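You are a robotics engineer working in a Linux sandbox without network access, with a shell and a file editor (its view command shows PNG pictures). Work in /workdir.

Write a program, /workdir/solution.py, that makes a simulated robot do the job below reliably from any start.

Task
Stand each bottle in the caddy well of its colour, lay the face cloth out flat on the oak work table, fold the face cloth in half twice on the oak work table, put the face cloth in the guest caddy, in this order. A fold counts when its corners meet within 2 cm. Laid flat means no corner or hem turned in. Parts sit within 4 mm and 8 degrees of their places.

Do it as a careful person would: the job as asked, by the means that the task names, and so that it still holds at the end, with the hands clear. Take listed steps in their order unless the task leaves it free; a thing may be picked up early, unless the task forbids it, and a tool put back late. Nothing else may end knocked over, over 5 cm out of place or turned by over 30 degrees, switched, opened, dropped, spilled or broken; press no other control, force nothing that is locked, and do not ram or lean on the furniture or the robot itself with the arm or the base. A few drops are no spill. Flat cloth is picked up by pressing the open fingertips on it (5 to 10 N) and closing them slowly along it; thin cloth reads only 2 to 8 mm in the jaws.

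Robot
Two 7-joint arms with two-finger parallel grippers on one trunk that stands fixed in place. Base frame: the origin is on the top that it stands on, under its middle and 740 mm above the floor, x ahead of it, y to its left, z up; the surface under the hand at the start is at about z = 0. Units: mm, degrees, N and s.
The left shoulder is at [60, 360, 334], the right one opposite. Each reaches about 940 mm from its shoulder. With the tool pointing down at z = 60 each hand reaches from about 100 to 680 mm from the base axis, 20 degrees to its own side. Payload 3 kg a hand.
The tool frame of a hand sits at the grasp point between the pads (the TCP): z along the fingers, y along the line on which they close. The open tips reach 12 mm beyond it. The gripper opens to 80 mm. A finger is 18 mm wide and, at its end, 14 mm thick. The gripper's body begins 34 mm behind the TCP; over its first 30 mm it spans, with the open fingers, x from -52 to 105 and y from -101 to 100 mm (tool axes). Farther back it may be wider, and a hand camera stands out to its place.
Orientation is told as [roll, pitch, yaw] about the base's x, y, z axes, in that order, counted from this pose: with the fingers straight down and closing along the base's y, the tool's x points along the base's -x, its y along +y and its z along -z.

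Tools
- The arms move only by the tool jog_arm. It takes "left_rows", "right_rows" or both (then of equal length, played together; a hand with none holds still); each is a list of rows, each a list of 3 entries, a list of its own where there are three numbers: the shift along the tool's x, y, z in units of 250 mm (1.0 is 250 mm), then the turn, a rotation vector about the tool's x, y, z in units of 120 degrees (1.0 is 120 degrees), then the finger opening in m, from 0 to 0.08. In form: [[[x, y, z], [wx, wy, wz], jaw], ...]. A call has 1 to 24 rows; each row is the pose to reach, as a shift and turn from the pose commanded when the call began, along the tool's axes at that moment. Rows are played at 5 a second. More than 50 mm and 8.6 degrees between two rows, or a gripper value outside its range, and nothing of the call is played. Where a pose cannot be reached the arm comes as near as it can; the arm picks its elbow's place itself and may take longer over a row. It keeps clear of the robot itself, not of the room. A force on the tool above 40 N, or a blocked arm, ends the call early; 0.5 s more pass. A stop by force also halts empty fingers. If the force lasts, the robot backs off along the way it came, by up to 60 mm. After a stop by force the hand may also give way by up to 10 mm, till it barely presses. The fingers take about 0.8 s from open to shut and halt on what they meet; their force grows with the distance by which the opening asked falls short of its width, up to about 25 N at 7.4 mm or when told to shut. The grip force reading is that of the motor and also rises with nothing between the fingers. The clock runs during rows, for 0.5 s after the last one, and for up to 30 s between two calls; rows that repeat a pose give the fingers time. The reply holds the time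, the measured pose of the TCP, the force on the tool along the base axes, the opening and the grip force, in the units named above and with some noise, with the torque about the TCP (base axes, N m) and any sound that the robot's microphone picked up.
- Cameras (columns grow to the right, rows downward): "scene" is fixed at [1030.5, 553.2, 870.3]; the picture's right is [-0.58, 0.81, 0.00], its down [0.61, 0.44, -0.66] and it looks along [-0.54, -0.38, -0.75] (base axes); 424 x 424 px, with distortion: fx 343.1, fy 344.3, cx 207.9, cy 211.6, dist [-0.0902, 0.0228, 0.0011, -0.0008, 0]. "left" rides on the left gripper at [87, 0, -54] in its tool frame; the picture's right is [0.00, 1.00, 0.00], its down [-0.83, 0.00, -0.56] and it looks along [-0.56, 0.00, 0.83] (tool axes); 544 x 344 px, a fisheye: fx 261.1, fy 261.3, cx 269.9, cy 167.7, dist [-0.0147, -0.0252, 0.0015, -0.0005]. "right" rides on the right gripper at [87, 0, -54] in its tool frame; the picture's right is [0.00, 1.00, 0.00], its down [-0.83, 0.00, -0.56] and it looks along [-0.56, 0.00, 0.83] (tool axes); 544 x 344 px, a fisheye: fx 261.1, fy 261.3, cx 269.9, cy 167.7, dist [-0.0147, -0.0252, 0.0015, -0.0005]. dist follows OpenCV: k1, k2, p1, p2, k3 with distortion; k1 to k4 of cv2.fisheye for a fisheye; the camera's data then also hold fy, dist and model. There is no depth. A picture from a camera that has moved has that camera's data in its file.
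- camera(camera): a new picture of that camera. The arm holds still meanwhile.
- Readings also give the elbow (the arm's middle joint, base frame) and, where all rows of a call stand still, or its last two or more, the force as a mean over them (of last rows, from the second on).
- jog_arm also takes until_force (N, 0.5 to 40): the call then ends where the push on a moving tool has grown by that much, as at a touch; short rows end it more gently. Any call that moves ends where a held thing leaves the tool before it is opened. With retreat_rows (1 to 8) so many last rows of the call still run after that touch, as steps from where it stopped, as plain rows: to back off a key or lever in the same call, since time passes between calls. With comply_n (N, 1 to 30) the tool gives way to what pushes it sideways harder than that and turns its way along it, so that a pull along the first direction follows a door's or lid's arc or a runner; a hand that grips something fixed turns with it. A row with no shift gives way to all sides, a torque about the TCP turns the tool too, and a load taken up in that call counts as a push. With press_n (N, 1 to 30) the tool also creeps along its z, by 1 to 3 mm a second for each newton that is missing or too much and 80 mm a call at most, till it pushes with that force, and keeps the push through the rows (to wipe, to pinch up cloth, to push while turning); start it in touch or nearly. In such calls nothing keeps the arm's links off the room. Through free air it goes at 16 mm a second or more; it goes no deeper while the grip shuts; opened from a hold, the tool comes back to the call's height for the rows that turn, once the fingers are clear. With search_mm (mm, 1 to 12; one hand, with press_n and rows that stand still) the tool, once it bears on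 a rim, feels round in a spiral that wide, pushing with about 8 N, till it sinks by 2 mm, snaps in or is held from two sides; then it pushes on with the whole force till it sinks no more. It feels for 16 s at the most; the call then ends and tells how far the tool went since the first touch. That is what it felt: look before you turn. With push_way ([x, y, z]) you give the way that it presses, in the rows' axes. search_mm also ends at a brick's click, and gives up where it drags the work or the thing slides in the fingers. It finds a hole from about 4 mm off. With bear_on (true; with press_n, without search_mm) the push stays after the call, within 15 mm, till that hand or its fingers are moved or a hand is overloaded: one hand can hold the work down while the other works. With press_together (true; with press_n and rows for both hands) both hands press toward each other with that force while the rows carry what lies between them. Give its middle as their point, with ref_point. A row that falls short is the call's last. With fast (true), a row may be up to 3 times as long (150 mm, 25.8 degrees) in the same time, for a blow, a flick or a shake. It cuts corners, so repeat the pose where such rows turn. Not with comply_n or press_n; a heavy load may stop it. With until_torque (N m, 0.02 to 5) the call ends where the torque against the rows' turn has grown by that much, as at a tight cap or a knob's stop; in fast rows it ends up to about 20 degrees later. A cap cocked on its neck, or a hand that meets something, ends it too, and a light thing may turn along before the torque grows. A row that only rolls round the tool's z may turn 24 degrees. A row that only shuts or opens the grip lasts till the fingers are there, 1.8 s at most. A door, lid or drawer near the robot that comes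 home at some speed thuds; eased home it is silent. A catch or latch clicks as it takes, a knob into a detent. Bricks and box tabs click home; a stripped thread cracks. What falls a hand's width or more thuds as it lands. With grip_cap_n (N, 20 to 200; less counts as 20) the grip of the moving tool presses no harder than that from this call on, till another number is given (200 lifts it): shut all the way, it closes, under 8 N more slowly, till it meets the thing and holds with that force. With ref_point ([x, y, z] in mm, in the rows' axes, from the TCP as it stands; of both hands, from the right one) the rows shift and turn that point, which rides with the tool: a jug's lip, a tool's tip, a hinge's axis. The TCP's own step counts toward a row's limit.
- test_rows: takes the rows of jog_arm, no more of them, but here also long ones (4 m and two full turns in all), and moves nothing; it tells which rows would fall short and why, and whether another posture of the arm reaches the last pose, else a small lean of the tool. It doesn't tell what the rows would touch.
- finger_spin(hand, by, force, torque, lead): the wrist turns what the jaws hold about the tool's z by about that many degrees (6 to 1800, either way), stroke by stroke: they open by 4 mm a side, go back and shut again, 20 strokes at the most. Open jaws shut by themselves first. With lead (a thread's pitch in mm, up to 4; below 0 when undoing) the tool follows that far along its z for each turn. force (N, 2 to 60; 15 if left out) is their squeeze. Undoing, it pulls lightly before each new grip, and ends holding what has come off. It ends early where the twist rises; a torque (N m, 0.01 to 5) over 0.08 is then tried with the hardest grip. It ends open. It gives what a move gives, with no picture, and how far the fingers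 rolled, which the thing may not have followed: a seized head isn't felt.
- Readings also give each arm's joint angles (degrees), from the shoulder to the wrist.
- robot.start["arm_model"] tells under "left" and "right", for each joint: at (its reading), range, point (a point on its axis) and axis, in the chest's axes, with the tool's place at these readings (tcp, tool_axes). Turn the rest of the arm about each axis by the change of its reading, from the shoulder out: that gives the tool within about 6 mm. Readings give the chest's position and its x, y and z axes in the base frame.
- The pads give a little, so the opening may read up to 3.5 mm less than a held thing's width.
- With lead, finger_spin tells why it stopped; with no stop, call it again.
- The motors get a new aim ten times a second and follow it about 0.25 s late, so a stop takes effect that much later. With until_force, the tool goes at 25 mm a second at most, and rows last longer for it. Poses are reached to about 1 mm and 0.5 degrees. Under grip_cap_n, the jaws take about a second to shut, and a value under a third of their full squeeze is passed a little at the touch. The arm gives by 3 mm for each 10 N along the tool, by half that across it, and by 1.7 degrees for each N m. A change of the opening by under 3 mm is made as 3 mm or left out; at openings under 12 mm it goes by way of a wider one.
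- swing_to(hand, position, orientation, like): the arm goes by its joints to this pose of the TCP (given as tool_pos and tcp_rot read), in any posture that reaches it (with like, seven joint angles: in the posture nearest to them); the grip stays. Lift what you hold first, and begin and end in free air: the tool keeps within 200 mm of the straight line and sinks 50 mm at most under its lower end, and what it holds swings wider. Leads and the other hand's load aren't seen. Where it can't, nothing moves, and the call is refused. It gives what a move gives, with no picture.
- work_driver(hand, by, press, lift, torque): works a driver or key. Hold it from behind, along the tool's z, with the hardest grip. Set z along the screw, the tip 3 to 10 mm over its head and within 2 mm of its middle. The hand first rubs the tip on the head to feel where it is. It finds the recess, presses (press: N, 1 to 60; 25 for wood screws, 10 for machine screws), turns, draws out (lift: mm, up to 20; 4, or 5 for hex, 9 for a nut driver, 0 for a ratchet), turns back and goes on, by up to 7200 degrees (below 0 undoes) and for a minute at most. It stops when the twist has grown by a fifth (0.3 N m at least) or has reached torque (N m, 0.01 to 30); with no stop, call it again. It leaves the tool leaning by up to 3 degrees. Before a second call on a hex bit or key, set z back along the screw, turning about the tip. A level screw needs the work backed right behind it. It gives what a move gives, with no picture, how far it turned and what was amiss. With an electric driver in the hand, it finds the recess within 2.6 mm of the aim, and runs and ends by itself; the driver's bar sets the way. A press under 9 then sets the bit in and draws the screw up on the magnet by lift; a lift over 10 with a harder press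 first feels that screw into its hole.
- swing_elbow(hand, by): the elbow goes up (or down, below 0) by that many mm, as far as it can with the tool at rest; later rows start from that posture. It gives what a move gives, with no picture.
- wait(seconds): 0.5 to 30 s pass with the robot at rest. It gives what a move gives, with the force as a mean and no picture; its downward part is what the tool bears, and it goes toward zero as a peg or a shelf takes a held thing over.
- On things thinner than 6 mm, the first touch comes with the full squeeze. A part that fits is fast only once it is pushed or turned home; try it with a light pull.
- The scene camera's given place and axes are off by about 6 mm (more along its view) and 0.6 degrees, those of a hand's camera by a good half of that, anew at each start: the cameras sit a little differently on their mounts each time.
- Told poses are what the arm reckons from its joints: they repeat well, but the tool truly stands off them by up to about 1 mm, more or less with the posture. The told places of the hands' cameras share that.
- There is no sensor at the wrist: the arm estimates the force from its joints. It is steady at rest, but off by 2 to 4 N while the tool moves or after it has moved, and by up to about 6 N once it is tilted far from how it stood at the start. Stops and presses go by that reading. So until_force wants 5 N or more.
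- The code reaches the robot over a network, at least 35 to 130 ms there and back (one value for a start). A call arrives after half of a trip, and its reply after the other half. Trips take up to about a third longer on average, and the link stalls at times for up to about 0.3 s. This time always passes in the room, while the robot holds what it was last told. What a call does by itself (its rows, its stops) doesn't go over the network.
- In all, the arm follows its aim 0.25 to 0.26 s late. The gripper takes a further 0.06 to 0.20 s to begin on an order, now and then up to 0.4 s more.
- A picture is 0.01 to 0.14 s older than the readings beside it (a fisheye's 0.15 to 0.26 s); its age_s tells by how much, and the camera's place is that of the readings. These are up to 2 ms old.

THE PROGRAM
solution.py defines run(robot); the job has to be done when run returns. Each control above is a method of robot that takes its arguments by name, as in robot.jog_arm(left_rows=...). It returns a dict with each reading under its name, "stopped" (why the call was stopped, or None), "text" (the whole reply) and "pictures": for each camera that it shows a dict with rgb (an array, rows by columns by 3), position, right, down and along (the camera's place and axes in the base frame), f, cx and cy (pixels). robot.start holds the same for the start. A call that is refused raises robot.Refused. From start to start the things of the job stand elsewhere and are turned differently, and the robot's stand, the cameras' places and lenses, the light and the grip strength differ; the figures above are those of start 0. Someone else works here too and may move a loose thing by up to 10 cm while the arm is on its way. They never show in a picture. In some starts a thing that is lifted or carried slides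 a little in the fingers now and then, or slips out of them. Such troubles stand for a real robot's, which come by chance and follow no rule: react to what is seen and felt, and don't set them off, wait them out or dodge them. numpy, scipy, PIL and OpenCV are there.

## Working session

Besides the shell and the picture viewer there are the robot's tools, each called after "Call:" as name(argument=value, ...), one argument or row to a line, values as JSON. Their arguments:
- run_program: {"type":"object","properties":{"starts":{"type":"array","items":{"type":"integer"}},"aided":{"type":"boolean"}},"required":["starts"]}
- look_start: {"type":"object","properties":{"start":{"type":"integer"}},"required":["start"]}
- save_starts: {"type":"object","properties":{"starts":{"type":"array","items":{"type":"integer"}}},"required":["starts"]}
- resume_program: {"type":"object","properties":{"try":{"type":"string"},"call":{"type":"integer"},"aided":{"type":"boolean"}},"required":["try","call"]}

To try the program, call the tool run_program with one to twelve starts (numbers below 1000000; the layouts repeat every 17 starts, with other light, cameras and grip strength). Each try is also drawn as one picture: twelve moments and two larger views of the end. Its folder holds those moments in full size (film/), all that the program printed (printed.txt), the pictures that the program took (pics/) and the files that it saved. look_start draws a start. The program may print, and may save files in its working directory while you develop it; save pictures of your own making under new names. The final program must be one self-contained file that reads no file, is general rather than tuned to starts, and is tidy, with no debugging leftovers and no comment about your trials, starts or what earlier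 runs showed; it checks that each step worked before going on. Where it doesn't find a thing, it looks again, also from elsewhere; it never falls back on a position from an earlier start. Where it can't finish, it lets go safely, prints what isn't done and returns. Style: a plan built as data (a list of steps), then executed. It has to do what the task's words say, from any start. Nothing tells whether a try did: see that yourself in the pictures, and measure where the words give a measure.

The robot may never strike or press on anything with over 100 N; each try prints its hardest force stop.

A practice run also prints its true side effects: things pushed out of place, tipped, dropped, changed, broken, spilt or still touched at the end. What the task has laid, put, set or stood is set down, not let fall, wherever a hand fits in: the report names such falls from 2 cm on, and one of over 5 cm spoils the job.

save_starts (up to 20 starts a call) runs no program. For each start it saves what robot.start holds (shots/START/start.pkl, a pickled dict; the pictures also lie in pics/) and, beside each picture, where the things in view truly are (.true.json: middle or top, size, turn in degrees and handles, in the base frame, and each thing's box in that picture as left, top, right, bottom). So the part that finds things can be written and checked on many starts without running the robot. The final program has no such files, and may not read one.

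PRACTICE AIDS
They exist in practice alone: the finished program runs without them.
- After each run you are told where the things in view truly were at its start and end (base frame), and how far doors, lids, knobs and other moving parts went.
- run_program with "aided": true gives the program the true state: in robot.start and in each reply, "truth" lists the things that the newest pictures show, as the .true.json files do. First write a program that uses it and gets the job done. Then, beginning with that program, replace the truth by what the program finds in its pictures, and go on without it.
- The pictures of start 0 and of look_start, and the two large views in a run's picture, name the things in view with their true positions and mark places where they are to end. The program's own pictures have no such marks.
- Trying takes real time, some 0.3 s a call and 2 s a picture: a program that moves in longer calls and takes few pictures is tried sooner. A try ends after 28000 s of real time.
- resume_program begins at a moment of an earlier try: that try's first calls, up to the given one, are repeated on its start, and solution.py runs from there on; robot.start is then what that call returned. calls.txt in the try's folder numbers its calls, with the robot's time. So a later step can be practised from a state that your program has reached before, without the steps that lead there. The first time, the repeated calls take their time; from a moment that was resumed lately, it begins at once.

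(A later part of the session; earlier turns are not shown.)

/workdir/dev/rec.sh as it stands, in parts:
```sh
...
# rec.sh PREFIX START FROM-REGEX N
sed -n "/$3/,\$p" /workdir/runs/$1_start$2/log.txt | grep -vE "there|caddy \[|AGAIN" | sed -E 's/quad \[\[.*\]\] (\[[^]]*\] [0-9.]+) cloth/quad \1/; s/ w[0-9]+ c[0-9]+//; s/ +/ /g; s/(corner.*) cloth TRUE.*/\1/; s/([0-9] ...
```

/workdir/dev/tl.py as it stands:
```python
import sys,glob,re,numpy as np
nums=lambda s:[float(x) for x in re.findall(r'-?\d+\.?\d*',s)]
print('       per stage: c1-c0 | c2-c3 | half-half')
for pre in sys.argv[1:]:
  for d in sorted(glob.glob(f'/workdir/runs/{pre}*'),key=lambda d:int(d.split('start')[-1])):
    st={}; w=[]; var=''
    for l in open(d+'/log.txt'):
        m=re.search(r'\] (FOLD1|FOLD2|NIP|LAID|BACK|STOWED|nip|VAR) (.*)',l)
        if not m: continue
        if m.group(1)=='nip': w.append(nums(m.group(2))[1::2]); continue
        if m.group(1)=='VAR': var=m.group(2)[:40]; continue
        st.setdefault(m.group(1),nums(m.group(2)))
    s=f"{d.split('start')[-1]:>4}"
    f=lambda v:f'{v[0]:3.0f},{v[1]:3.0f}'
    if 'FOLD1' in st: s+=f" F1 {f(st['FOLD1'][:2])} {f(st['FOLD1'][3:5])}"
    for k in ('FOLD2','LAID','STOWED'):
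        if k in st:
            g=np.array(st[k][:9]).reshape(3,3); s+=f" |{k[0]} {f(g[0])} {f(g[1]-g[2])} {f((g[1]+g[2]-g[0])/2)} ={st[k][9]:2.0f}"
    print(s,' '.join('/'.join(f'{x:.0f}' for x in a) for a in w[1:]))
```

Call:
run_program(
  starts=[346,350,351,352,353,354,355,356,357,358,359,360],
  aided=true,
)

```text
start 346: the program ran to its end; ended at 369 s after 188 calls; force stops 0; side effects: none; picture: runs/041_start346/film.png
truly, at the start (base frame, mm): after sun bottle middle [363.0, 325.0, 44.0], turned -102.0 degrees; bath foam bottle middle [443.0, 205.0, 44.0], turned -93.0 degrees; hand wash bottle middle [492.0, 422.0, 39.0], turned -167.0 degrees; bath salts bottle middle [363.0, 205.0, 37.0], turned -75.0 degrees; shampoo bottle middle [403.0, 265.0, 44.0], turned -66.0 degrees; face cloth middle [376.0, -90.0, 12.0], its own corners [[428.0, 26.0, 3.0], [343.0, 78.0, 3.0], [289.0, -205.0, 10.0], [402.0, -256.0, 6.0]], 42% lying open; oak work table top [353.0, -50.0, 0.0], turned -90.0 degrees; guest caddy top [340.0, -375.0, 5.0], turned -90.0 degrees; toiletries tray middle [403.0, 265.0, 6.0], turned -90.0 degrees; guest caddy middle [378.0, -375.0, 14.0], turned -90.0 degrees; yellow t-shirt middle [641.0, -421.0, 32.0], its own corners (two of the hem, then the upper outer ends) [[562.0, -425.0, 1.0], [634.0, -417.0, 1.0], [690.0, -519.0, 1.0], [586.0, -344.0, 1.0]], the middle of its top edge [725.0, -443.0, 5.0], 20% lying open; clock case tray middle [553.0, -140.0, -180.0], turned -90.0 degrees
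truly, at the end (base frame, mm): after sun bottle middle [495.0, -288.0, 44.0], turned -102.0 degrees; bath foam bottle middle [496.0, -331.0, 44.0], turned -93.0 degrees; hand wash bottle middle [497.0, -375.0, 44.0], turned 153.0 degrees; bath salts bottle middle [497.0, -419.0, 37.0], turned -78.0 degrees; shampoo bottle middle [497.0, -464.0, 44.0], turned -66.0 degrees; face cloth middle [339.0, -376.0, 18.0], its own corners [[267.0, -312.0, 8.0], [271.0, -308.0, 12.0], [268.0, -297.0, 14.0], [266.0, -309.0, 25.0]], 26% lying open; oak work table top [353.0, -50.0, 0.0], turned -90.0 degrees; guest caddy top [341.0, -375.0, 5.0], turned -90.0 degrees; guest caddy middle [378.0, -375.0, 14.0], turned -90.0 degrees; yellow t-shirt middle [641.0, -421.0, 32.0], its own corners (two of the hem, then the upper outer ends) [[562.0, -425.0, 1.0], [634.0, -417.0, 1.0], [690.0, -519.0, 1.0], [586.0, -344.0, 1.0]], the middle of its top edge [725.0, -443.0, 5.0], 20% lying open
The job is done.

start 350: the program ran to its end; ended at 364 s after 180 calls; force stops 0; side effects: none; picture: runs/041_start350/film.png
truly, at the start (base frame, mm): after sun bottle middle [320.0, 273.0, 44.0], turned -98.0 degrees; bath foam bottle middle [408.0, 158.0, 44.0], turned -89.0 degrees; hand wash bottle middle [403.0, 367.0, 39.0], turned -107.0 degrees; bath salts bottle middle [328.0, 153.0, 37.0], turned -71.0 degrees; shampoo bottle middle [364.0, 216.0, 44.0], turned -62.0 degrees; face cloth middle [323.0, -108.0, 12.0], its own corners [[375.0, 8.0, 3.0], [290.0, 60.0, 3.0], [236.0, -223.0, 10.0], [356.0, -275.0, 3.0]], 43% lying open; oak work table top [303.0, -100.0, 0.0], turned -90.0 degrees; guest caddy top [291.0, -425.0, 5.0], turned -90.0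 degrees; toiletries tray middle [364.0, 216.0, 6.0], turned -86.0 degrees
truly, at the end (base frame, mm): after sun bottle middle [447.0, -337.0, 44.0], turned -99.0 degrees; bath foam bottle middle [446.0, -381.0, 44.0], turned -89.0 degrees; hand wash bottle middle [446.0, -424.0, 44.0], turned -140.0 degrees; bath salts bottle middle [447.0, -469.0, 37.0], turned -71.0 degrees; shampoo bottle middle [447.0, -512.0, 44.0], turned -62.0 degrees; face cloth middle [287.0, -425.0, 19.0], its own corners [[211.0, -358.0, 8.0], [214.0, -361.0, 15.0], [213.0, -359.0, 20.0], [216.0, -362.0, 30.0]], 24% lying open; oak work table top [303.0, -100.0, 0.0], turned -90.0 degrees; guest caddy top [291.0, -425.0, 5.0], turned -90.0 degrees; guest caddy middle [328.0, -425.0, 14.0], turned -90.0 degrees; yellow t-shirt middle [591.0, -471.0, 32.0], its own corners (two of the hem, then the upper outer ends) [[512.0, -475.0, 1.0], [584.0, -467.0, 1.0], [640.0, -569.0, 1.0], [536.0, -394.0, 1.0]], the middle of its top edge [675.0, -493.0, 5.0], 20% lying open
The job is done.

start 351: the program ran to its end; ended at 961 s after 490 calls; force stops 0; side effects: none; picture: runs/041_start351/film.png
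truly, at the start (base frame, mm): after sun bottle middle [313.0, 375.0, 44.0], turned -102.0 degrees; bath foam bottle middle [393.0, 255.0, 44.0], turned -93.0 degrees; hand wash bottle middle [382.0, 469.0, 39.0], turned 18.0 degrees; bath salts bottle middle [313.0, 255.0, 37.0], turned -75.0 degrees; shampoo bottle middle [353.0, 315.0, 44.0], turned -66.0 degrees; face cloth middle [311.0, -40.0, 12.0], its own corners [[367.0, 74.0, 3.0], [284.0, 128.0, 3.0], [222.0, -153.0, 10.0], [330.0, -206.0, 8.0]], 42% lying open; oak work table top [303.0, 0.0, 0.0], turned -90.0 degrees; guest caddy top [290.0, -325.0, 5.0], turned -90.0 degrees; toiletries tray middle [353.0, 315.0, 6.0], turned -90.0 degrees
truly, at the end (base frame, mm): after sun bottle middle [446.0, -244.0, 45.0], turned 157.0 degrees; bath foam bottle middle [447.0, -283.0, 44.0], turned -94.0 degrees; hand wash bottle middle [448.0, -325.0, 44.0], turned 1.0 degrees; bath salts bottle middle [447.0, -371.0, 37.0], turned -75.0 degrees; shampoo bottle middle [447.0, -414.0, 44.0], turned -66.0 degrees; face cloth middle [311.0, -40.0, 12.0], its own corners [[367.0, 74.0, 3.0], [284.0, 128.0, 3.0], [222.0, -153.0, 10.0], [332.0, -207.0, 8.0]], 42% lying open; oak work table top [303.0, 0.0, 0.0], turned -90.0 degrees; guest caddy top [292.0, -325.0, 5.0], turned -90.0 degrees; guest caddy middle [329.0, -325.0, 14.0], turned -90.0 degrees; yellow t-shirt middle [591.0, -371.0, 32.0], its own corners (two of the hem, then the upper outer ends) [[512.0, -376.0, 1.0], [584.0, -367.0, 1.0], [640.0, -469.0, 1.0], [536.0, -294.0, 1.0]], the middle of its top edge [675.0, -393.0, 5.0], 20% lying open; toiletries tray middle [353.0, 315.0, 6.0], turned -90.0 degrees
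stand bottle 4 of 5 in its well: it slipped out of the fingers
stand bottle 4 of 5 in its well: it slipped out of the fingers
stand bottle 5 of 5 in its well: it slipped out of the fingers
stand bottle 5 of 5 in its well: the orange bottle is not in its well
stand bottle 5 of 5 in its well: the orange bottle is hard to make out
stand bottle 5 of 5 in its well: the orange bottle was missed
stand bottle 5 of 5 in its well: the orange bottle is out of reach
stand bottle 5 of 5 in its well: no bottle is within reach
stand bottle 5 of 5 in its well: the orange bottle is out of reach
stand bottle 5 of 5 in its well: no bottle is within reach
stand bottle 5 of 5 in its well: no bottle is within reach
stand bottle 5 of 5 in its well: the orange bottle is out of reach
stand bottle 5 of 5 in its well: no bottle is within reach
stand bottle 5 of 5 in its well: the orange bottle is out of reach
stand bottle 5 of 5 in its well: no bottle is within reach
stand bottle 5 of 5 in its well: the orange bottle is not where it was seen
stand bottle 5 of 5 in its well: the orange bottle is out of reach
stand bottle 5 of 5 in its well: no bottle is within reach
stand bottle 5 of 5 in its well: the orange bottle is out of reach
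stand bottle 5 of 5 in its well: no bottle is within reach
stand bottle 5 of 5 in its well: the orange bottle is hard to make out
stand bottle 5 of 5 in its well: the orange bottle is out of reach
stand bottle 5 of 5 in its well: no bottle is within reach
stand bottle 5 of 5 in its well: the orange bottle is out of reach
Stopped: no success with: stand bottle 5 of 5 in its well. Not done: stand bottle 5 of 5 in its well; look over the wells; find the cloth; lay the cloth out flat; fold the cloth in half; fold it in half again; slide it beside the caddy; put it in the caddy; take the hands clear.

start 352: the program ran to its end; ended at 445 s after 225 calls; force stops 0; side effects: none; picture: runs/041_start352/film.png
truly, at the start (base frame, mm): after sun bottle middle [325.0, 279.0, 44.0], turned -111.0 degrees; bath foam bottle middle [385.0, 148.0, 44.0], turned -102.0 degrees; hand wash bottle middle [438.0, 371.0, 39.0], turned 166.0 degrees; bath salts bottle middle [306.0, 161.0, 37.0], turned -84.0 degrees; shampoo bottle middle [355.0, 213.0, 44.0], turned -75.0 degrees; face cloth middle [327.0, -117.0, 12.0], its own corners [[385.0, -5.0, 3.0], [303.0, 51.0, 3.0], [234.0, -228.0, 10.0], [350.0, -287.0, 3.0]], 43% lying open; oak work table top [303.0, -100.0, 0.0], turned -90.0 degrees; guest caddy top [290.0, -425.0, 5.0], turned -90.0 degrees; toiletries tray middle [355.0, 213.0, 6.0], turned -99.0 degrees; yellow t-shirt middle [591.0, -471.0, 32.0], its own corners (two of the hem, then the upper outer ends) [[512.0, -476.0, 1.0], [584.0, -467.0, 1.0], [640.0, -569.0, 1.0], [536.0, -394.0, 1.0]], the middle of its top edge [675.0, -493.0, 5.0], 20% lying open; guest caddy middle [328.0, -425.0, 14.0], turned -90.0 degrees
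truly, at the end (base frame, mm): after sun bottle middle [446.0, -336.0, 44.0], turned -112.0 degrees; bath foam bottle middle [446.0, -382.0, 44.0], turned -102.0 degrees; hand wash bottle middle [446.0, -424.0, 44.0], turned 131.0 degrees; bath salts bottle middle [445.0, -470.0, 37.0], turned -45.0 degrees; shampoo bottle middle [446.0, -514.0, 44.0], turned -76.0 degrees; face cloth middle [291.0, -427.0, 18.0], its own corners [[225.0, -358.0, 8.0], [224.0, -350.0, 14.0], [222.0, -348.0, 19.0], [221.0, -360.0, 28.0]], 27% lying open; oak work table top [303.0, -100.0, 0.0], turned -90.0 degrees; guest caddy top [290.0, -425.0, 5.0], turned -90.0 degrees; guest caddy middle [328.0, -425.0, 14.0], turned -90.0 degrees; yellow t-shirt middle [591.0, -471.0, 32.0], its own corners (two of the hem, then the upper outer ends) [[512.0, -476.0, 1.0], [584.0, -467.0, 1.0], [640.0, -569.0, 1.0], [536.0, -394.0, 1.0]], the middle of its top edge [675.0, -493.0, 5.0], 20% lying open
stand bottle 1 of 5 in its well: it slipped out of the fingers
The job is done.

start 353: the program ran to its end; ended at 362 s after 175 calls; force stops 0; side effects: none; picture: runs/041_start353/film.png
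truly, at the start (base frame, mm): after sun bottle middle [302.0, 277.0, 44.0], turned -84.0 degrees; bath foam bottle middle [415.0, 187.0, 44.0], turned -75.0 degrees; hand wash bottle middle [357.0, 299.0, 44.0], turned 132.0 degrees; bath salts bottle middle [339.0, 162.0, 37.0], turned -57.0 degrees; shampoo bottle middle [359.0, 232.0, 44.0], turned -48.0 degrees; face cloth middle [356.0, -128.0, 12.0], its own corners [[411.0, -14.0, 3.0], [327.0, 40.0, 3.0], [266.0, -241.0, 10.0], [385.0, -296.0, 3.0]], 43% lying open; guest caddy top [291.0, -425.0, 5.0], turned -90.0 degrees; toiletries tray middle [359.0, 232.0, 6.0], turned -72.0 degrees; yellow t-shirt middle [591.0, -471.0, 32.0], its own corners (two of the hem, then the upper outer ends) [[512.0, -475.0, 1.0], [584.0, -467.0, 1.0], [640.0, -569.0, 1.0], [536.0, -394.0, 1.0]], the middle of its top edge [675.0, -493.0, 5.0], 20% lying open; case ring middle [587.0, -140.0, -170.0], turned -90.0 degrees; guest caddy middle [328.0, -425.0, 14.0], turned -90.0 degrees
truly, at the end (base frame, mm): after sun bottle middle [446.0, -337.0, 44.0], turned -84.0 degrees; bath foam bottle middle [446.0, -381.0, 44.0], turned -76.0 degrees; hand wash bottle middle [446.0, -424.0, 44.0], turned 132.0 degrees; bath salts bottle middle [446.0, -470.0, 37.0], turned -57.0 degrees; shampoo bottle middle [447.0, -513.0, 44.0], turned -48.0 degrees; face cloth middle [290.0, -429.0, 19.0], its own corners [[216.0, -360.0, 8.0], [223.0, -361.0, 15.0], [217.0, -358.0, 20.0], [220.0, -361.0, 29.0]], 25% lying open; oak work table top [303.0, -100.0, 0.0], turned -90.0 degrees; guest caddy top [291.0, -425.0, 5.0], turned -90.0 degrees; guest caddy middle [328.0, -425.0, 14.0], turned -90.0 degrees; yellow t-shirt middle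 [591.0, -471.0, 32.0], its own corners (two of the hem, then the upper outer ends) [[512.0, -475.0, 1.0], [584.0, -467.0, 1.0], [640.0, -569.0, 1.0], [536.0, -394.0, 1.0]], the middle of its top edge [675.0, -493.0, 5.0], 20% lying open
The job is done.

start 354: the program ran to its end; ended at 398 s after 198 calls; force stops 0; side effects: none; picture: runs/041_start354/film.png
truly, at the start (base frame, mm): after sun bottle middle [325.0, 373.0, 44.0], turned -96.0 degrees; bath foam bottle middle [416.0, 261.0, 44.0], turned -87.0 degrees; hand wash bottle middle [432.0, 456.0, 39.0], turned 152.0 degrees; bath salts bottle middle [337.0, 253.0, 37.0], turned -69.0 degrees; shampoo bottle middle [371.0, 317.0, 44.0], turned -60.0 degrees; face cloth middle [378.0, -9.0, 12.0], its own corners [[415.0, 112.0, 3.0], [324.0, 153.0, 3.0], [307.0, -135.0, 10.0], [432.0, -171.0, 3.0]], 43% lying open; oak work table top [303.0, 0.0, 0.0], turned -90.0 degrees; guest caddy top [290.0, -325.0, 5.0], turned -90.0 degrees; toiletries tray middle [371.0, 317.0, 6.0], turned -84.0 degrees; case ring middle [587.0, -40.0, -170.0], turned -90.0 degrees
truly, at the end (base frame, mm): after sun bottle middle [445.0, -237.0, 44.0], turned -132.0 degrees; bath foam bottle middle [446.0, -281.0, 44.0], turned -87.0 degrees; hand wash bottle middle [447.0, -325.0, 44.0], turned 105.0 degrees; bath salts bottle middle [447.0, -369.0, 37.0], turned -69.0 degrees; shampoo bottle middle [446.0, -413.0, 44.0], turned -61.0 degrees; face cloth middle [293.0, -320.0, 20.0], its own corners [[226.0, -244.0, 8.0], [229.0, -256.0, 15.0], [223.0, -250.0, 21.0], [230.0, -256.0, 27.0]], 25% lying open; oak work table top [303.0, 0.0, 0.0], turned -90.0 degrees; guest caddy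 top [290.0, -325.0, 5.0], turned -90.0 degrees; yellow t-shirt middle [591.0, -371.0, 32.0], its own corners (two of the hem, then the upper outer ends) [[512.0, -376.0, 1.0], [584.0, -367.0, 1.0], [640.0, -469.0, 1.0], [536.0, -294.0, 1.0]], the middle of its top edge [675.0, -393.0, 5.0], 20% lying open; guest caddy middle [328.0, -325.0, 14.0], turned -90.0 degrees; toiletries tray middle [371.0, 317.0, 6.0], turned -84.0 degrees
The job is done.

start 355: the program ran to its end; ended at 346 s after 177 calls; force stops 0; side effects: none; picture: runs/041_start355/film.png
truly, at the start (base frame, mm): after sun bottle middle [313.0, 275.0, 44.0], turned -102.0 degrees; bath foam bottle middle [393.0, 155.0, 44.0], turned -93.0 degrees; hand wash bottle middle [354.0, 347.0, 39.0], turned 39.0 degrees; bath salts bottle middle [313.0, 155.0, 37.0], turned -75.0 degrees; shampoo bottle middle [353.0, 215.0, 44.0], turned -66.0 degrees; face cloth middle [345.0, -77.0, 12.0], its own corners [[398.0, 38.0, 3.0], [313.0, 91.0, 3.0], [257.0, -191.0, 10.0], [376.0, -245.0, 3.0]], 42% lying open; oak work table top [303.0, -100.0, 0.0], turned -90.0 degrees; guest caddy top [291.0, -425.0, 5.0], turned -90.0 degrees; toiletries tray middle [353.0, 215.0, 6.0], turned -90.0 degrees
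truly, at the end (base frame, mm): after sun bottle middle [447.0, -338.0, 44.0], turned -102.0 degrees; bath foam bottle middle [447.0, -381.0, 44.0], turned -93.0 degrees; hand wash bottle middle [447.0, -425.0, 44.0], turned 39.0 degrees; bath salts bottle middle [446.0, -469.0, 37.0], turned -75.0 degrees; shampoo bottle middle [447.0, -513.0, 44.0], turned -66.0 degrees; face cloth middle [291.0, -425.0, 18.0], its own corners [[221.0, -352.0, 8.0], [227.0, -349.0, 14.0], [228.0, -345.0, 19.0], [221.0, -360.0, 27.0]], 26% lying open; oak work table top [303.0, -100.0, 0.0], turned -90.0 degrees; guest caddy top [291.0, -425.0, 5.0], turned -90.0 degrees; guest caddy middle [328.0, -425.0, 14.0], turned -90.0 degrees; yellow t-shirt middle [591.0, -471.0, 32.0], its own corners (two of the hem, then the upper outer ends) [[512.0, -475.0, 1.0], [584.0, -467.0, 1.0], [640.0, -569.0, 1.0], [536.0, -394.0, 1.0]], the middle of its top edge [675.0, -493.0, 5.0], 20% lying open
The job is done.

start 356: the program ran to its end; ended at 347 s after 179 calls; force stops 0; side effects: none; picture: runs/041_start356/film.png
truly, at the start (base frame, mm): after sun bottle middle [306.0, 375.0, 44.0], turned -101.0 degrees; bath foam bottle middle [388.0, 257.0, 44.0], turned -92.0 degrees; hand wash bottle middle [454.0, 372.0, 39.0], turned -108.0 degrees; bath salts bottle middle [308.0, 255.0, 37.0], turned -74.0 degrees; shampoo bottle middle [347.0, 316.0, 44.0], turned -65.0 degrees; face cloth middle [375.0, -4.0, 12.0], its own corners [[428.0, 112.0, 3.0], [343.0, 164.0, 3.0], [288.0, -119.0, 10.0], [407.0, -171.0, 3.0]], 42% lying open; oak work table top [303.0, 0.0, 0.0], turned -90.0 degrees; guest caddy top [291.0, -325.0, 5.0], turned -90.0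 degrees; toiletries tray middle [347.0, 316.0, 6.0], turned -89.0 degrees; yellow t-shirt middle [591.0, -371.0, 32.0], its own corners (two of the hem, then the upper outer ends) [[512.0, -375.0, 1.0], [584.0, -367.0, 1.0], [640.0, -469.0, 1.0], [536.0, -294.0, 1.0]], the middle of its top edge [675.0, -393.0, 5.0], 20% lying open; guest caddy middle [328.0, -325.0, 14.0], turned -90.0 degrees
truly, at the end (base frame, mm): after sun bottle middle [447.0, -238.0, 44.0], turned -101.0 degrees; bath foam bottle middle [445.0, -282.0, 44.0], turned -92.0 degrees; hand wash bottle middle [446.0, -324.0, 44.0], turned -142.0 degrees; bath salts bottle middle [446.0, -369.0, 37.0], turned -74.0 degrees; shampoo bottle middle [447.0, -413.0, 44.0], turned -65.0 degrees; face cloth middle [288.0, -321.0, 18.0], its own corners [[219.0, -251.0, 8.0], [224.0, -242.0, 13.0], [224.0, -243.0, 19.0], [223.0, -253.0, 27.0]], 25% lying open; oak work table top [303.0, 0.0, 0.0], turned -90.0 degrees; guest caddy top [291.0, -325.0, 5.0], turned -90.0 degrees; yellow t-shirt middle [591.0, -371.0, 32.0], its own corners (two of the hem, then the upper outer ends) [[512.0, -375.0, 1.0], [584.0, -367.0, 1.0], [640.0, -469.0, 1.0], [536.0, -294.0, 1.0]], the middle of its top edge [675.0, -393.0, 5.0], 20% lying open; guest caddy middle [328.0, -325.0, 14.0], turned -90.0 degrees; toiletries tray middle [347.0, 316.0, 6.0], turned -89.0 degrees
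The job is done.

start 357: the program ran to its end; ended at 384 s after 191 calls; force stops 0; side effects: none; picture: runs/041_start357/film.png
truly, at the start (base frame, mm): after sun bottle middle [363.0, 375.0, 44.0], turned -102.0 degrees; bath foam bottle middle [443.0, 255.0, 44.0], turned -93.0 degrees; hand wash bottle middle [504.0, 411.0, 39.0], turned 60.0 degrees; bath salts bottle middle [363.0, 255.0, 37.0], turned -75.0 degrees; shampoo bottle middle [403.0, 315.0, 44.0], turned -66.0 degrees; face cloth middle [416.0, -17.0, 12.0], its own corners [[471.0, 97.0, 3.0], [387.0, 151.0, 3.0], [327.0, -131.0, 10.0], [445.0, -185.0, 3.0]], 43% lying open; oak work table top [353.0, 0.0, 0.0], turned -90.0 degrees; guest caddy top [340.0, -325.0, 5.0], turned -90.0 degrees; toiletries tray middle [403.0, 315.0, 6.0], turned -90.0 degrees; guest caddy middle [378.0, -325.0, 14.0], turned -90.0 degrees
truly, at the end (base frame, mm): after sun bottle middle [495.0, -236.0, 44.0], turned -136.0 degrees; bath foam bottle middle [495.0, -281.0, 44.0], turned -93.0 degrees; hand wash bottle middle [496.0, -325.0, 44.0], turned 22.0 degrees; bath salts bottle middle [495.0, -370.0, 37.0], turned -75.0 degrees; shampoo bottle middle [496.0, -413.0, 44.0], turned -66.0 degrees; face cloth middle [337.0, -329.0, 18.0], its own corners [[272.0, -256.0, 8.0], [275.0, -252.0, 14.0], [269.0, -252.0, 18.0], [267.0, -264.0, 27.0]], 27% lying open; oak work table top [353.0, 0.0, 0.0], turned -90.0 degrees; guest caddy top [340.0, -325.0, 5.0], turned -90.0 degrees; guest caddy middle [378.0, -325.0, 14.0], turned -90.0 degrees; yellow t-shirt middle [641.0, -371.0, 32.0], its own corners (two of the hem, then the upper outer ends) [[562.0, -376.0, 1.0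], [634.0, -367.0, 1.0], [690.0, -469.0, 1.0], [586.0, -294.0, 1.0]], the middle of its top edge [725.0, -393.0, 5.0], 20% lying open; toiletries tray middle [403.0, 315.0, 6.0], turned -90.0 degrees
The job is done.

start 358: the program ran to its end; ended at 345 s after 173 calls; force stops 0; side effects: none; picture: runs/041_start358/film.png
truly, at the start (base frame, mm): after sun bottle middle [333.0, 292.0, 44.0], turned -104.0 degrees; bath foam bottle middle [408.0, 169.0, 44.0], turned -95.0 degrees; hand wash bottle middle [413.0, 289.0, 44.0], turned -86.0 degrees; bath salts bottle middle [328.0, 172.0, 37.0], turned -77.0 degrees; shampoo bottle middle [371.0, 231.0, 44.0], turned -68.0 degrees; face cloth middle [306.0, -154.0, 14.0], its own corners [[365.0, -41.0, 3.0], [281.0, 13.0, 3.0], [215.0, -264.0, 11.0], [313.0, -313.0, 35.0]], 41% lying open; oak work table top [303.0, -100.0, 0.0], turned -90.0 degrees; guest caddy top [291.0, -425.0, 5.0], turned -90.0 degrees; toiletries tray middle [371.0, 231.0, 6.0], turned -92.0 degrees; yellow t-shirt middle [591.0, -471.0, 32.0], its own corners (two of the hem, then the upper outer ends) [[512.0, -475.0, 1.0], [584.0, -467.0, 1.0], [640.0, -569.0, 1.0], [536.0, -394.0, 1.0]], the middle of its top edge [675.0, -493.0, 5.0], 20% lying open
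truly, at the end (base frame, mm): after sun bottle middle [447.0, -338.0, 44.0], turned -104.0 degrees; bath foam bottle middle [447.0, -381.0, 44.0], turned -95.0 degrees; hand wash bottle middle [446.0, -425.0, 44.0], turned -86.0 degrees; bath salts bottle middle [447.0, -469.0, 37.0], turned -77.0 degrees; shampoo bottle middle [447.0, -513.0, 44.0], turned -68.0 degrees; face cloth middle [292.0, -419.0, 20.0], its own corners [[227.0, -340.0, 8.0], [229.0, -352.0, 16.0], [226.0, -346.0, 22.0], [229.0, -358.0, 27.0]], 24% lying open; oak work table top [303.0, -100.0, 0.0], turned -90.0 degrees; guest caddy top [291.0, -425.0, 5.0], turned -90.0 degrees; guest caddy middle [328.0, -425.0, 14.0], turned -90.0 degrees; yellow t-shirt middle [591.0, -471.0, 32.0], its own corners (two of the hem, then the upper outer ends) [[512.0, -475.0, 1.0], [584.0, -467.0, 1.0], [640.0, -569.0, 1.0], [536.0, -394.0, 1.0]], the middle of its top edge [675.0, -493.0, 5.0], 20% lying open
The job is done.

start 359: the program ran to its end; ended at 373 s after 183 calls; force stops 0; side effects: none; picture: runs/041_start359/film.png
truly, at the start (base frame, mm): after sun bottle middle [377.0, 324.0, 44.0], turned -103.0 degrees; bath foam bottle middle [455.0, 202.0, 44.0], turned -94.0 degrees; hand wash bottle middle [481.0, 394.0, 39.0], turned -160.0 degrees; bath salts bottle middle [375.0, 204.0, 37.0], turned -76.0 degrees; shampoo bottle middle [416.0, 263.0, 44.0], turned -67.0 degrees; face cloth middle [364.0, -104.0, 14.0], its own corners [[428.0, 6.0, 3.0], [347.0, 65.0, 3.0], [267.0, -209.0, 11.0], [363.0, -264.0, 36.0]], 42% lying open; oak work table top [353.0, -50.0, 0.0], turned -90.0 degrees; guest caddy top [341.0, -375.0, 5.0], turned -90.0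 degrees; toiletries tray middle [416.0, 263.0, 6.0], turned -91.0 degrees
truly, at the end (base frame, mm): after sun bottle middle [496.0, -287.0, 44.0], turned -103.0 degrees; bath foam bottle middle [496.0, -331.0, 44.0], turned -94.0 degrees; hand wash bottle middle [497.0, -375.0, 44.0], turned 164.0 degrees; bath salts bottle middle [497.0, -419.0, 37.0], turned -76.0 degrees; shampoo bottle middle [496.0, -464.0, 44.0], turned -67.0 degrees; face cloth middle [337.0, -370.0, 20.0], its own corners [[263.0, -301.0, 8.0], [269.0, -298.0, 15.0], [265.0, -303.0, 19.0], [267.0, -314.0, 26.0]], 24% lying open; oak work table top [353.0, -50.0, 0.0], turned -90.0 degrees; guest caddy top [341.0, -375.0, 5.0], turned -90.0 degrees; guest caddy middle [378.0, -375.0, 14.0], turned -90.0 degrees; yellow t-shirt middle [641.0, -421.0, 32.0], its own corners (two of the hem, then the upper outer ends) [[562.0, -425.0, 1.0], [634.0, -417.0, 1.0], [690.0, -519.0, 1.0], [586.0, -344.0, 1.0]], the middle of its top edge [725.0, -443.0, 5.0], 20% lying open
The job is done.

start 360: the program ran to its end; ended at 462 s after 219 calls; force stops 0; side effects: none; picture: runs/041_start360/film.png
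truly, at the start (base frame, mm): after sun bottle middle [311.0, 320.0, 44.0], turned -100.0 degrees; bath foam bottle middle [396.0, 203.0, 44.0], turned -91.0 degrees; hand wash bottle middle [405.0, 411.0, 39.0], turned -153.0 degrees; bath salts bottle middle [316.0, 200.0, 37.0], turned -73.0 degrees; shampoo bottle middle [354.0, 262.0, 44.0], turned -64.0 degrees; face cloth middle [315.0, -39.0, 12.0], its own corners [[377.0, 72.0, 3.0], [297.0, 131.0, 3.0], [218.0, -146.0, 10.0], [332.0, -209.0, 3.0]], 42% lying open; oak work table top [303.0, -50.0, 0.0], turned -90.0 degrees; guest caddy top [290.0, -375.0, 5.0], turned -90.0 degrees; toiletries tray middle [354.0, 262.0, 6.0], turned -88.0 degrees
truly, at the end (base frame, mm): after sun bottle middle [445.0, -288.0, 44.0], turned -99.0 degrees; bath foam bottle middle [446.0, -331.0, 44.0], turned -90.0 degrees; hand wash bottle middle [446.0, -375.0, 44.0], turned -82.0 degrees; bath salts bottle middle [445.0, -419.0, 37.0], turned -73.0 degrees; shampoo bottle middle [445.0, -465.0, 44.0], turned -63.0 degrees; face cloth middle [292.0, -376.0, 18.0], its own corners [[225.0, -301.0, 8.0], [231.0, -298.0, 12.0], [227.0, -295.0, 17.0], [222.0, -308.0, 27.0]], 27% lying open; oak work table top [303.0, -50.0, 0.0], turned -90.0 degrees; guest caddy top [290.0, -375.0, 5.0], turned -90.0 degrees; guest caddy middle [327.0, -375.0, 14.0], turned -90.0 degrees; yellow t-shirt middle [591.0, -421.0, 32.0], its own corners (two of the hem, then the upper outer ends) [[512.0, -426.0, 1.0], [584.0, -417.0, 1.0], [640.0, -519.0, 1.0], [536.0, -344.0, 1.0]], the middle of its top edge [675.0, -443.0, 5.0], 20% lying open
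stand bottle 5 of 5 in its well: it slipped out of the fingers
The job is done.
```

```bash
cd /workdir; python3 dev/tl.py 041; sed -E 's/ w[0-9]+ c[0-9]+//; s/ +/ /g; s/([0-9])\.([0-9])[0-9]([] ])/\1.\2\3/g; s/jog_arm //; s/\. / /g; s/np.float64//g; s/array//g' runs/041_start351/log.txt | grep -v "label\|AGAIN" | grep -n "" | sed -n '/SETBACK stand bottle 5 of 5/,$p' | head -24 | cut -c1-190; grep -n "orange" runs/041_start351/log.txt | head -12 | cut -c1-170
```

```text
       per stage: c1-c0 | c2-c3 | half-half
 346 F1   0,  5  -2, 12 |F   0,  6  -3,  8   2,  6 =13 |S   4,  4   2, 12  -2,  7 =15 8/4 7 10
 350 F1  -1,  5  -2, 12 |F  -2,  5  -4,  4   2,  4 = 8 |S   3, -3  -3,  3   2, -1 = 6 6/4 7 12
 351 
 352 F1  -2,  4  -5, 11 |F  -2,  5  -6,  7   4,  6 =12 |S  -1,  8   1, 12  -3,  0 =12 9/6 8 12
 353 F1   3,  7  -5, 13 |F   3,  8  -9,  2   4,  3 =12 |S   7, -1  -3,  3  -1,  1 = 7 3/4 7 11
 354 F1  -2,  6 -12, 10 |F  -2,  7 -14,  3   4,  4 =14 |S   3,-12  -7,  6  -1, -3 =13 3/4 7 13
 355 F1  -1,  3   0, 10 |F  -2,  4   1, 11   2,  2 =11 |S   6,  3   7, 15   0, -2 =17 8/6 8 11
 356 F1   1,  6  -3, 12 |F   1,  6  -5,  3   5,  4 = 9 |S   5,  9   1, 10   2, -2 =11 7/6 8 16
 357 F1   0,  6  -3, 13 |F  -1,  7  -5,  4   2,  4 =10 |S   3,  4   2, 12  -6, -4 =14 3/5 8 14
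 358 F1  -2,  1  -7, 10 |F  -2,  1  -8,  8   4,  4 =11 |S   2,-12  -3, 12  -0, -6 =18 3/6 8 13
 359 F1   3,  5  -4, 14 |F   3,  6  -7,  2   6,  2 =12 |S   6,  3  -2, 11   0, -9 =16 3/7 8 16
 360 F1  -1,  1   0,  9 |F  -1,  2   0, 11  -2,  2 =11 |S   6,  3   5, 13  -4, -2 =14 7/6 8 9
46:[287s p28] SETBACK stand bottle 5 of 5 in its well it slipped out of the fingers 
47:[293s p29] survey orange [((0.48), ([585., 55.])), ((0.37), ([575., 50.])), ((0.53), ([605., 60.]))] TRUE [611.0, 59.0] -6.0 tilt 90
48:[297s p30] hover orange right [ 0 -22 15.] 0.8 [605.5 58.1 17.0] [-0.9 -0.2 0.1] TRUE [611.0, 59.0] -6.0 tilt 90
49:[306s p30] set down orange [558 48 47.5 0 67.8 204.3] TRUE [611.0, 59.0] -6.0 tilt 90
50:[325s p31] hover orange right [ 0 0 90.1] 0.7 [564.4 47.7 44.4] [0 0 1.] 
51:[327s p32] hover orange right [ 0 0 50.1] 0.6 [568.7 55.2 42.8] [0 0 1.] 
52:[332s p33] hover orange right [ 0 0 155.1] 0.7 [560.8 51.4 38.5] [0 0 1.] 
53:[337s p34] hover orange right [ 0 0 19.4] 0.7 [561.2 49.1 45.3] [0 0 1.] 
54:[339s p35] hover orange right [ 0 0 -0.7] 0.8 [562.1 49.9 43.9] [0 0 1.] 
55:[351s p36] held orange 0.6 [ 0 -0.8 -1.5] 0.0 TRUE [446.0, -197.0] 97.0 tilt 179
56:[351s p36] well orange [-0 -0.8] TRUE [446.0, -197.0] 97.0 tilt 179
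57:[359s p36] down 4.9 
58:[362s p37] stands orange 0.5 [0.0 2.4 0 ] 0.7 TRUE [446.0, -238.0] 5.0 tilt 180
59:[362s p37] SETBACK stand bottle 5 of 5 in its well the orange bottle is not in its well 
60:[367s p38] survey orange [((0.36), ([ 450., -250.])), ((0.16), ([ 450., -240.])), ((0.29), ([ 470., -255.]))] TRUE [446.0, -238.0] 5.0 tilt 180
61:[371s p39] survey orange [(0.0, None), (0.0, None), (0.0, None)] TRUE [446.0, -238.0] 5.0 tilt 180
62:[378s p40] survey orange [(0.0, None), (0.0, None), (0.0, None)] TRUE [446.0, -238.0] 5.0 tilt 180
63:[384s p41] survey orange [((0.37), ([ 455., -220.])), ((0.21), ([ 450., -225.])), ((0.36), ([ 465., -200.]))] TRUE [446.0, -238.0] 5.0 tilt 180
64:[388s p42] survey orange [((0.03), ([ 450., -185.])), (0.0, None), ((0.05), ([ 390., -260.]))] TRUE [446.0, -238.0] 5.0 tilt 180
65:[394s p43] survey orange [((0.24), ([ 540., -285.])), ((0.11), ([ 550., -250.])), ((0.15), ([ 570., -235.]))] TRUE [446.0, -238.0] 5.0 tilt 180
66:[400s p44] survey orange [((0.54), ([ 430., -235.])), ((0.31), ([ 440., -235.])), ((0.41), ([ 415., -235.]))] TRUE [446.0, -238.0] 5.0 tilt 180
67:[404s p45] hover orange right [ 0 0 90.1] 0.6 [ 453.2 -217.2 44.0] [0 0 1.] TRUE [446.0, -238.0] 5.0 tilt 180
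68:[407s p46] hover orange right [ 0 0 50.1] 0.3 [ 463.0 -227.3 43.5] [0 0 1.] TRUE [446.0, -238.0] 5.0 tilt 180
69:[410s p47] hover orange right [ 0 0 18.2] 0.6 [ 437.9 -232.9 45.6] [-1 0.0 -0.0] TRUE [446.0, -238.0] 5.0 tilt 180
1:[17s w35 c10 p5] calib [-1.59  0.46  0.79  0.07 -0.26  0.1 ] Caddy(middle=array([ 445.49, -325.42]), yaw=np.float64(0.11342142881365731), colours=['purple', 'pink', 'gr
2:[22s w47 c12 p6] survey orange [(np.float64(0.67), array([310., 385.])), (np.float64(0.45), array([315., 360.])), (np.float64(0.54), array([305., 405.]))] TRUE [313.0, 
50:[252s w461 c139 p27] hover orange left [ 0.   20.    5.71] 1.0 [310.4  373.48  46.86] [0. 0. 1.] TRUE [313.0, 375.0] 5.0 tilt 0
51:[261s w472 c145 p27] set down orange [558.    48.    48.73   0.    20.1  -32.07] TRUE [313.0, 374.0] 5.0 tilt 0
53:[278s w498 c152 p28] hover orange right [ 0.    0.   90.11] 0.96 [561.68  47.07  38.7 ] [0. 0. 1.] TRUE [562.0, 47.0] 0.0 tilt 0
57:[293s w522 c161 p29] survey orange [(np.float64(0.48), array([585.,  55.])), (np.float64(0.37), array([575.,  50.])), (np.float64(0.53), array([605.,  60.]))] TRUE [61
58:[297s w529 c163 p30] hover orange right [  0. -22.  15.] 0.8 [605.53  58.15  17.08] [-0.96 -0.25  0.12] TRUE [611.0, 59.0] -6.0 tilt 90
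59:[306s w543 c169 p30] set down orange [558.    48.    47.5    0.    67.8  204.33] TRUE [611.0, 59.0] -6.0 tilt 90
61:[325s w580 c176 p31] hover orange right [ 0.    0.   90.11] 0.74 [564.43  47.76  44.45] [0. 0. 1.] 
62:[327s w585 c178 p32] hover orange right [ 0.    0.   50.11] 0.68 [568.73  55.2   42.87] [0. 0. 1.] 
63:[332s w591 c180 p33] hover orange right [  0.     0.   155.11] 0.74 [560.86  51.49  38.53] [0. 0. 1.] 
64:[337s w600 c182 p34] hover orange right [ 0.    0.   19.41] 0.74 [561.28  49.19  45.38] [0. 0. 1.] 
```

```bash
cd /workdir; cat src/40_bottle.py
```

```text
# ---------------------------------------------------------------- the bottles

@dataclass
class Bottle:
    colour: str
    foot: np.ndarray        # the middle of its bottom
    axis: np.ndarray        # from the bottom toward the cap

    @property
    def shape(self):
        """Height of the body, whole height and the cap's radius."""
        return BOTTLE_SHAPES.get(self.colour, TALL_BOTTLE)

    @property
    def upright(self):
        return self.axis[2] > 0.9

    @property
    def middle(self):
        return self.foot + self.axis * self.shape[1] / 2

    def skin(self):
        """Rings of points round its bottom, waist, shoulder and cap."""
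        body, height, cap = self.shape
        side = unit(np.cross(self.axis, (1.0, 0.0, 0.0) if self.upright else UP))
        ring = circle(16) @ [side, np.cross(self.axis, side)]
        levels = ((0.0, BOTTLE_RADIUS), (body / 2, BOTTLE_RADIUS), (body, BOTTLE_RADIUS), (height, cap))
        return np.concatenate([self.foot + h * self.axis + radius * ring for h, radius in levels])

    def freedom(self):
        """The ways in which a loose bottle may differ from this one.

        Each is a shift of the foot, a change of the axis and the usual size of that move.
        """
        still, half = np.zeros(3), self.shape[1] / 2
        moves = [((1, 0, 0), still, 8.0), ((0, 1, 0), still, 8.0), (UP, still, 4.0 if self.upright else 10.0)]
        if not self.upright:
            side = unit(np.cross(UP, self.axis))
            moves += [(-half * side, side, 0.4), (-half * UP, UP, 0.08)]
        return moves

    def moved(self, moves, amounts):
        shifts, leans, _ = (np.array(column, float) for column in zip(*moves))
        return Bottle(self.colour, self.foot + amounts @ shifts, unit(self.axis + amounts @ leans))

    def tool_pitch(self):
        """For a bottle in the tool's axes: the pitch of the tool at which it is upright."""
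        return math.degrees(math.atan2(self.axis[0], -self.axis[2]))

    def reversed(self):
        return Bottle(self.colour, self.foot + self.axis * self.shape[1], -self.axis)

    def in_tool(self, p):
        return Bottle(self.colour, axes(p).T @ (self.foot - p[:3]), axes(p).T @ self.axis)

    def in_room(self, p):
        return Bottle(self.colour, p[:3] + axes(p) @ self.foot, axes(p) @ self.axis)


def bottle_likeness(view, evidence, shape, feet, axis):
    """For each foot position: how well the colour fills a bottle's outline and stops at it."""
    body, height, cap = shape
    sight = feet + axis * height / 2 - view.origin
    side = np.cross(sight, axis)
    side /= np.linalg.norm(side, axis=-1, keepdims=True) + 1e-9
    away = np.cross(axis, side)

    def mean(spots):
        spots = np.array(spots, float)
        points = feet[:, None] + spots[:, :1] * axis + spots[:, 1:2] * side[:, None] + spots[:, 2:] * away[:, None]
        return view.at(evidence, points).mean(1)

    low = mean([(4, -9, -9), (3, 0, -12.5), (4, 9, -9), (7, 0, -13)])
    waist = mean([(body * h, s, 0) for h in (0.3, 0.55, 0.85) for s in (-11, 11)])
    high = mean([(h, s, a) for h, a in ((body + 3, -10), (height - 8, -8), (height - 3, 0), (height - 3, 6)) for s in (-6, 6)])
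    beside = mean([(h, s, 0) for h in (5, body / 2, body) for s in (-19, 19)] + [(height - 4, s * (cap + 4), 0) for s in (-1, 1)])
    beyond = mean([(h, s, a) for h, a in ((-4, -19), (-10, -27), (height + 4, 15), (height + 10, 22)) for s in (-5, 5)])
    return 0.35 * low + 0.2 * waist + 0.45 * high - 0.5 * beside - 0.5 * beyond


def find_bottle(view, colour, caddy, area=TABLE_AREA, cell=5.0):
    """The likeliest bottle of a colour within an area, with its score: one on the table, one on a thing, one lying."""
    evidence = view.evidence(colour)
    places = Grid(area, cell).xy.reshape(-1, 2)
    shape = BOTTLE_SHAPES.get(colour, TALL_BOTTLE)
    near_colour = cv2.dilate(evidence, np.ones((25, 25)))
    standing, standing_high = ([(UP, z + shape[1] / 2)] for z in (3.0, 26.0))
    lying = [(at_height(way, 0.0), z) for way in circle(24) for z in (16.0, 38.0)]
    found = []
    for postures, handicap in ((standing, 0.0), (standing_high, 0.1), (lying, 0.12)):
        best = (0.0, None)
        for axis, z in postures:
            middles = at_height(places, z)
            feet = middles[view.at(near_colour, middles) > 0.5] - axis * shape[1] / 2
            if len(feet):
                score = bottle_likeness(view, evidence, shape, feet, axis) - handicap - 0.3 * caddy.on_well_block(feet[:, :2])
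                if score.max() > best[0]:
                    best = (score.max(), Bottle(colour, feet[score.argmax()], axis))
        found.append(best)
    return found


def examine_bottle(view, rough, caddy):
    """Locate a bottle closely in a picture from nearby. Returns the share of its outline that was found, and the bottle."""
    x, y = rough.middle[:2]
    fits = [(0.0, 0.0, None)]
    for score, guess in find_bottle(view, rough.colour, caddy, (x - 130, x + 130, y - 130, y + 130), 3.0):
        if score > 0.3:
            for trial in [guess] if guess.upright else [guess, guess.reversed()]:
                found, bottle = fit_bottle(view, trial, trial.freedom(), (12, 7, 4, 2.5))
                fits.append((found + 0.2 * score, found, bottle))
    return max(fits, key=lambda fit: fit[0])[1:]


def rim_points(bottle, eye):
    """Points on the edges of a bottle that show from `eye`: height on the axis, radius, outward way, is a rim."""
    body, height, cap = bottle.shape
    to_eye = eye - bottle.foot
    eye_height = to_eye @ bottle.axis
    flat = to_eye - eye_height * bottle.axis
    toward = unit(flat)
    side = np.cross(bottle.axis, toward)
    limb = math.acos(min(BOTTLE_RADIUS / max(length(flat), 1e-6), 1.0))
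    full = np.linspace(0, 2 * np.pi, 28, endpoint=False)
    marks = [(0.0, BOTTLE_RADIUS, a, 1) for a in (full if eye_height < 0 else np.linspace(-0.85, 0.85, 16) * limb)]
    marks += [(h, BOTTLE_RADIUS, a, 0) for h in np.linspace(4, body - 4, 12) for a in (-limb, limb)]
    marks += [(height, cap, a, 1) for a in (full if eye_height > height else np.linspace(-1.2, 1.2, 12))]
    if not bottle.upright:
        marks += [(h, cap, a, 0) for h in np.linspace(height - 9, height - 2, 6) for a in (-limb, limb)]
    heights, radii, angles, rims = np.array(marks).T
    return heights, radii, np.outer(np.cos(angles), toward) + np.outer(np.sin(angles), side), rims > 0


def fit_bottle(view, bottle, moves, spans=(7, 4, 2.5), above=-99.0):
    """Fit a bottle's outline, from a height upward, to the edges in a picture.

    Returns the share of the outline that was found, and the bottle.
    """
    sizes = np.array([move[2] for move in moves])
    amounts, found = np.zeros(len(moves)), 0.0
    for span in spans:
        guess = bottle.moved(moves, amounts)
        heights, radii, outward, rims = rim_points(guess, view.origin)
        around = outward * radii[:, None]
        points = guess.foot + np.outer(heights, guess.axis) + around
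        pixels = view.project(points)
        tangent = view.project(points + np.where(rims[:, None], np.cross(guess.axis, outward), guess.axis)) - pixels
        normal = tangent[:, ::-1] * [1, -1] / np.linalg.norm(tangent, axis=1, keepdims=True)
        steps = np.arange(-span, span + 0.01, 0.5)
        profiles = sample(view.rgb, pixels[:, None] + normal[:, None] * steps[:, None]) + 1
        slope = np.gradient(profiles ** 1.5, axis=1) / (3 * profiles.mean((1, 2), keepdims=True))
        change = np.linalg.norm(slope - 0.6 * slope.mean(2, keepdims=True), axis=2)
        index, strength = steepest(change * np.exp(-0.5 * (steps / span) ** 2))
        visible = (sample(view.clear, pixels) > 0.9) & (points[:, 2] > above)
        used = visible & (strength > 0.06)
        if used.sum() < 12:
            return 0.0, guess
        edges = pixels + normal * (steps[0] + 0.5 * index)[:, None]

        def misfit(trial_amounts):
            trial = bottle.moved(moves, trial_amounts)
            off = ((view.project(trial.foot + np.outer(heights, trial.axis) + around) - edges) * normal).sum(1)
            return np.concatenate([span / 3 * np.arctan(off[used] * 3 / span), 2 * trial_amounts / sizes])

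        fit = least_squares(misfit, amounts)
        amounts, found = fit.x, (np.abs(fit.fun[:used.sum()]) < 0.9).sum() / visible.sum()
    return found, bottle.moved(moves, amounts)


def fit_held_bottle(view, tool, held, pushed):
    """A gripped bottle in the tool's axes, by the picture. Its weight makes it slide between the pads; a push swings it."""
    ahead, closing, _ = axes(tool).T
    guess, still = held.in_room(tool), np.zeros(3)
    moves = [(-length(held.foot) * ahead, ahead, 0.3) if pushed else (UP, still, 8.0), (closing, still, 1.0)]
    starts = [guess.moved(moves, np.array([amount, 0])) for amount in (np.linspace(-0.4, 0.4, 9) if pushed else (0, -6, -12))]
    found, bottle = max((fit_bottle(view, start, moves) for start in starts), key=lambda fit: fit[0])
    note("held", held.colour, found, bottle.in_tool(tool).foot - held.foot, bottle.in_tool(tool).tool_pitch())
    return bottle.in_tool(tool) if found > 0.7 else held
```

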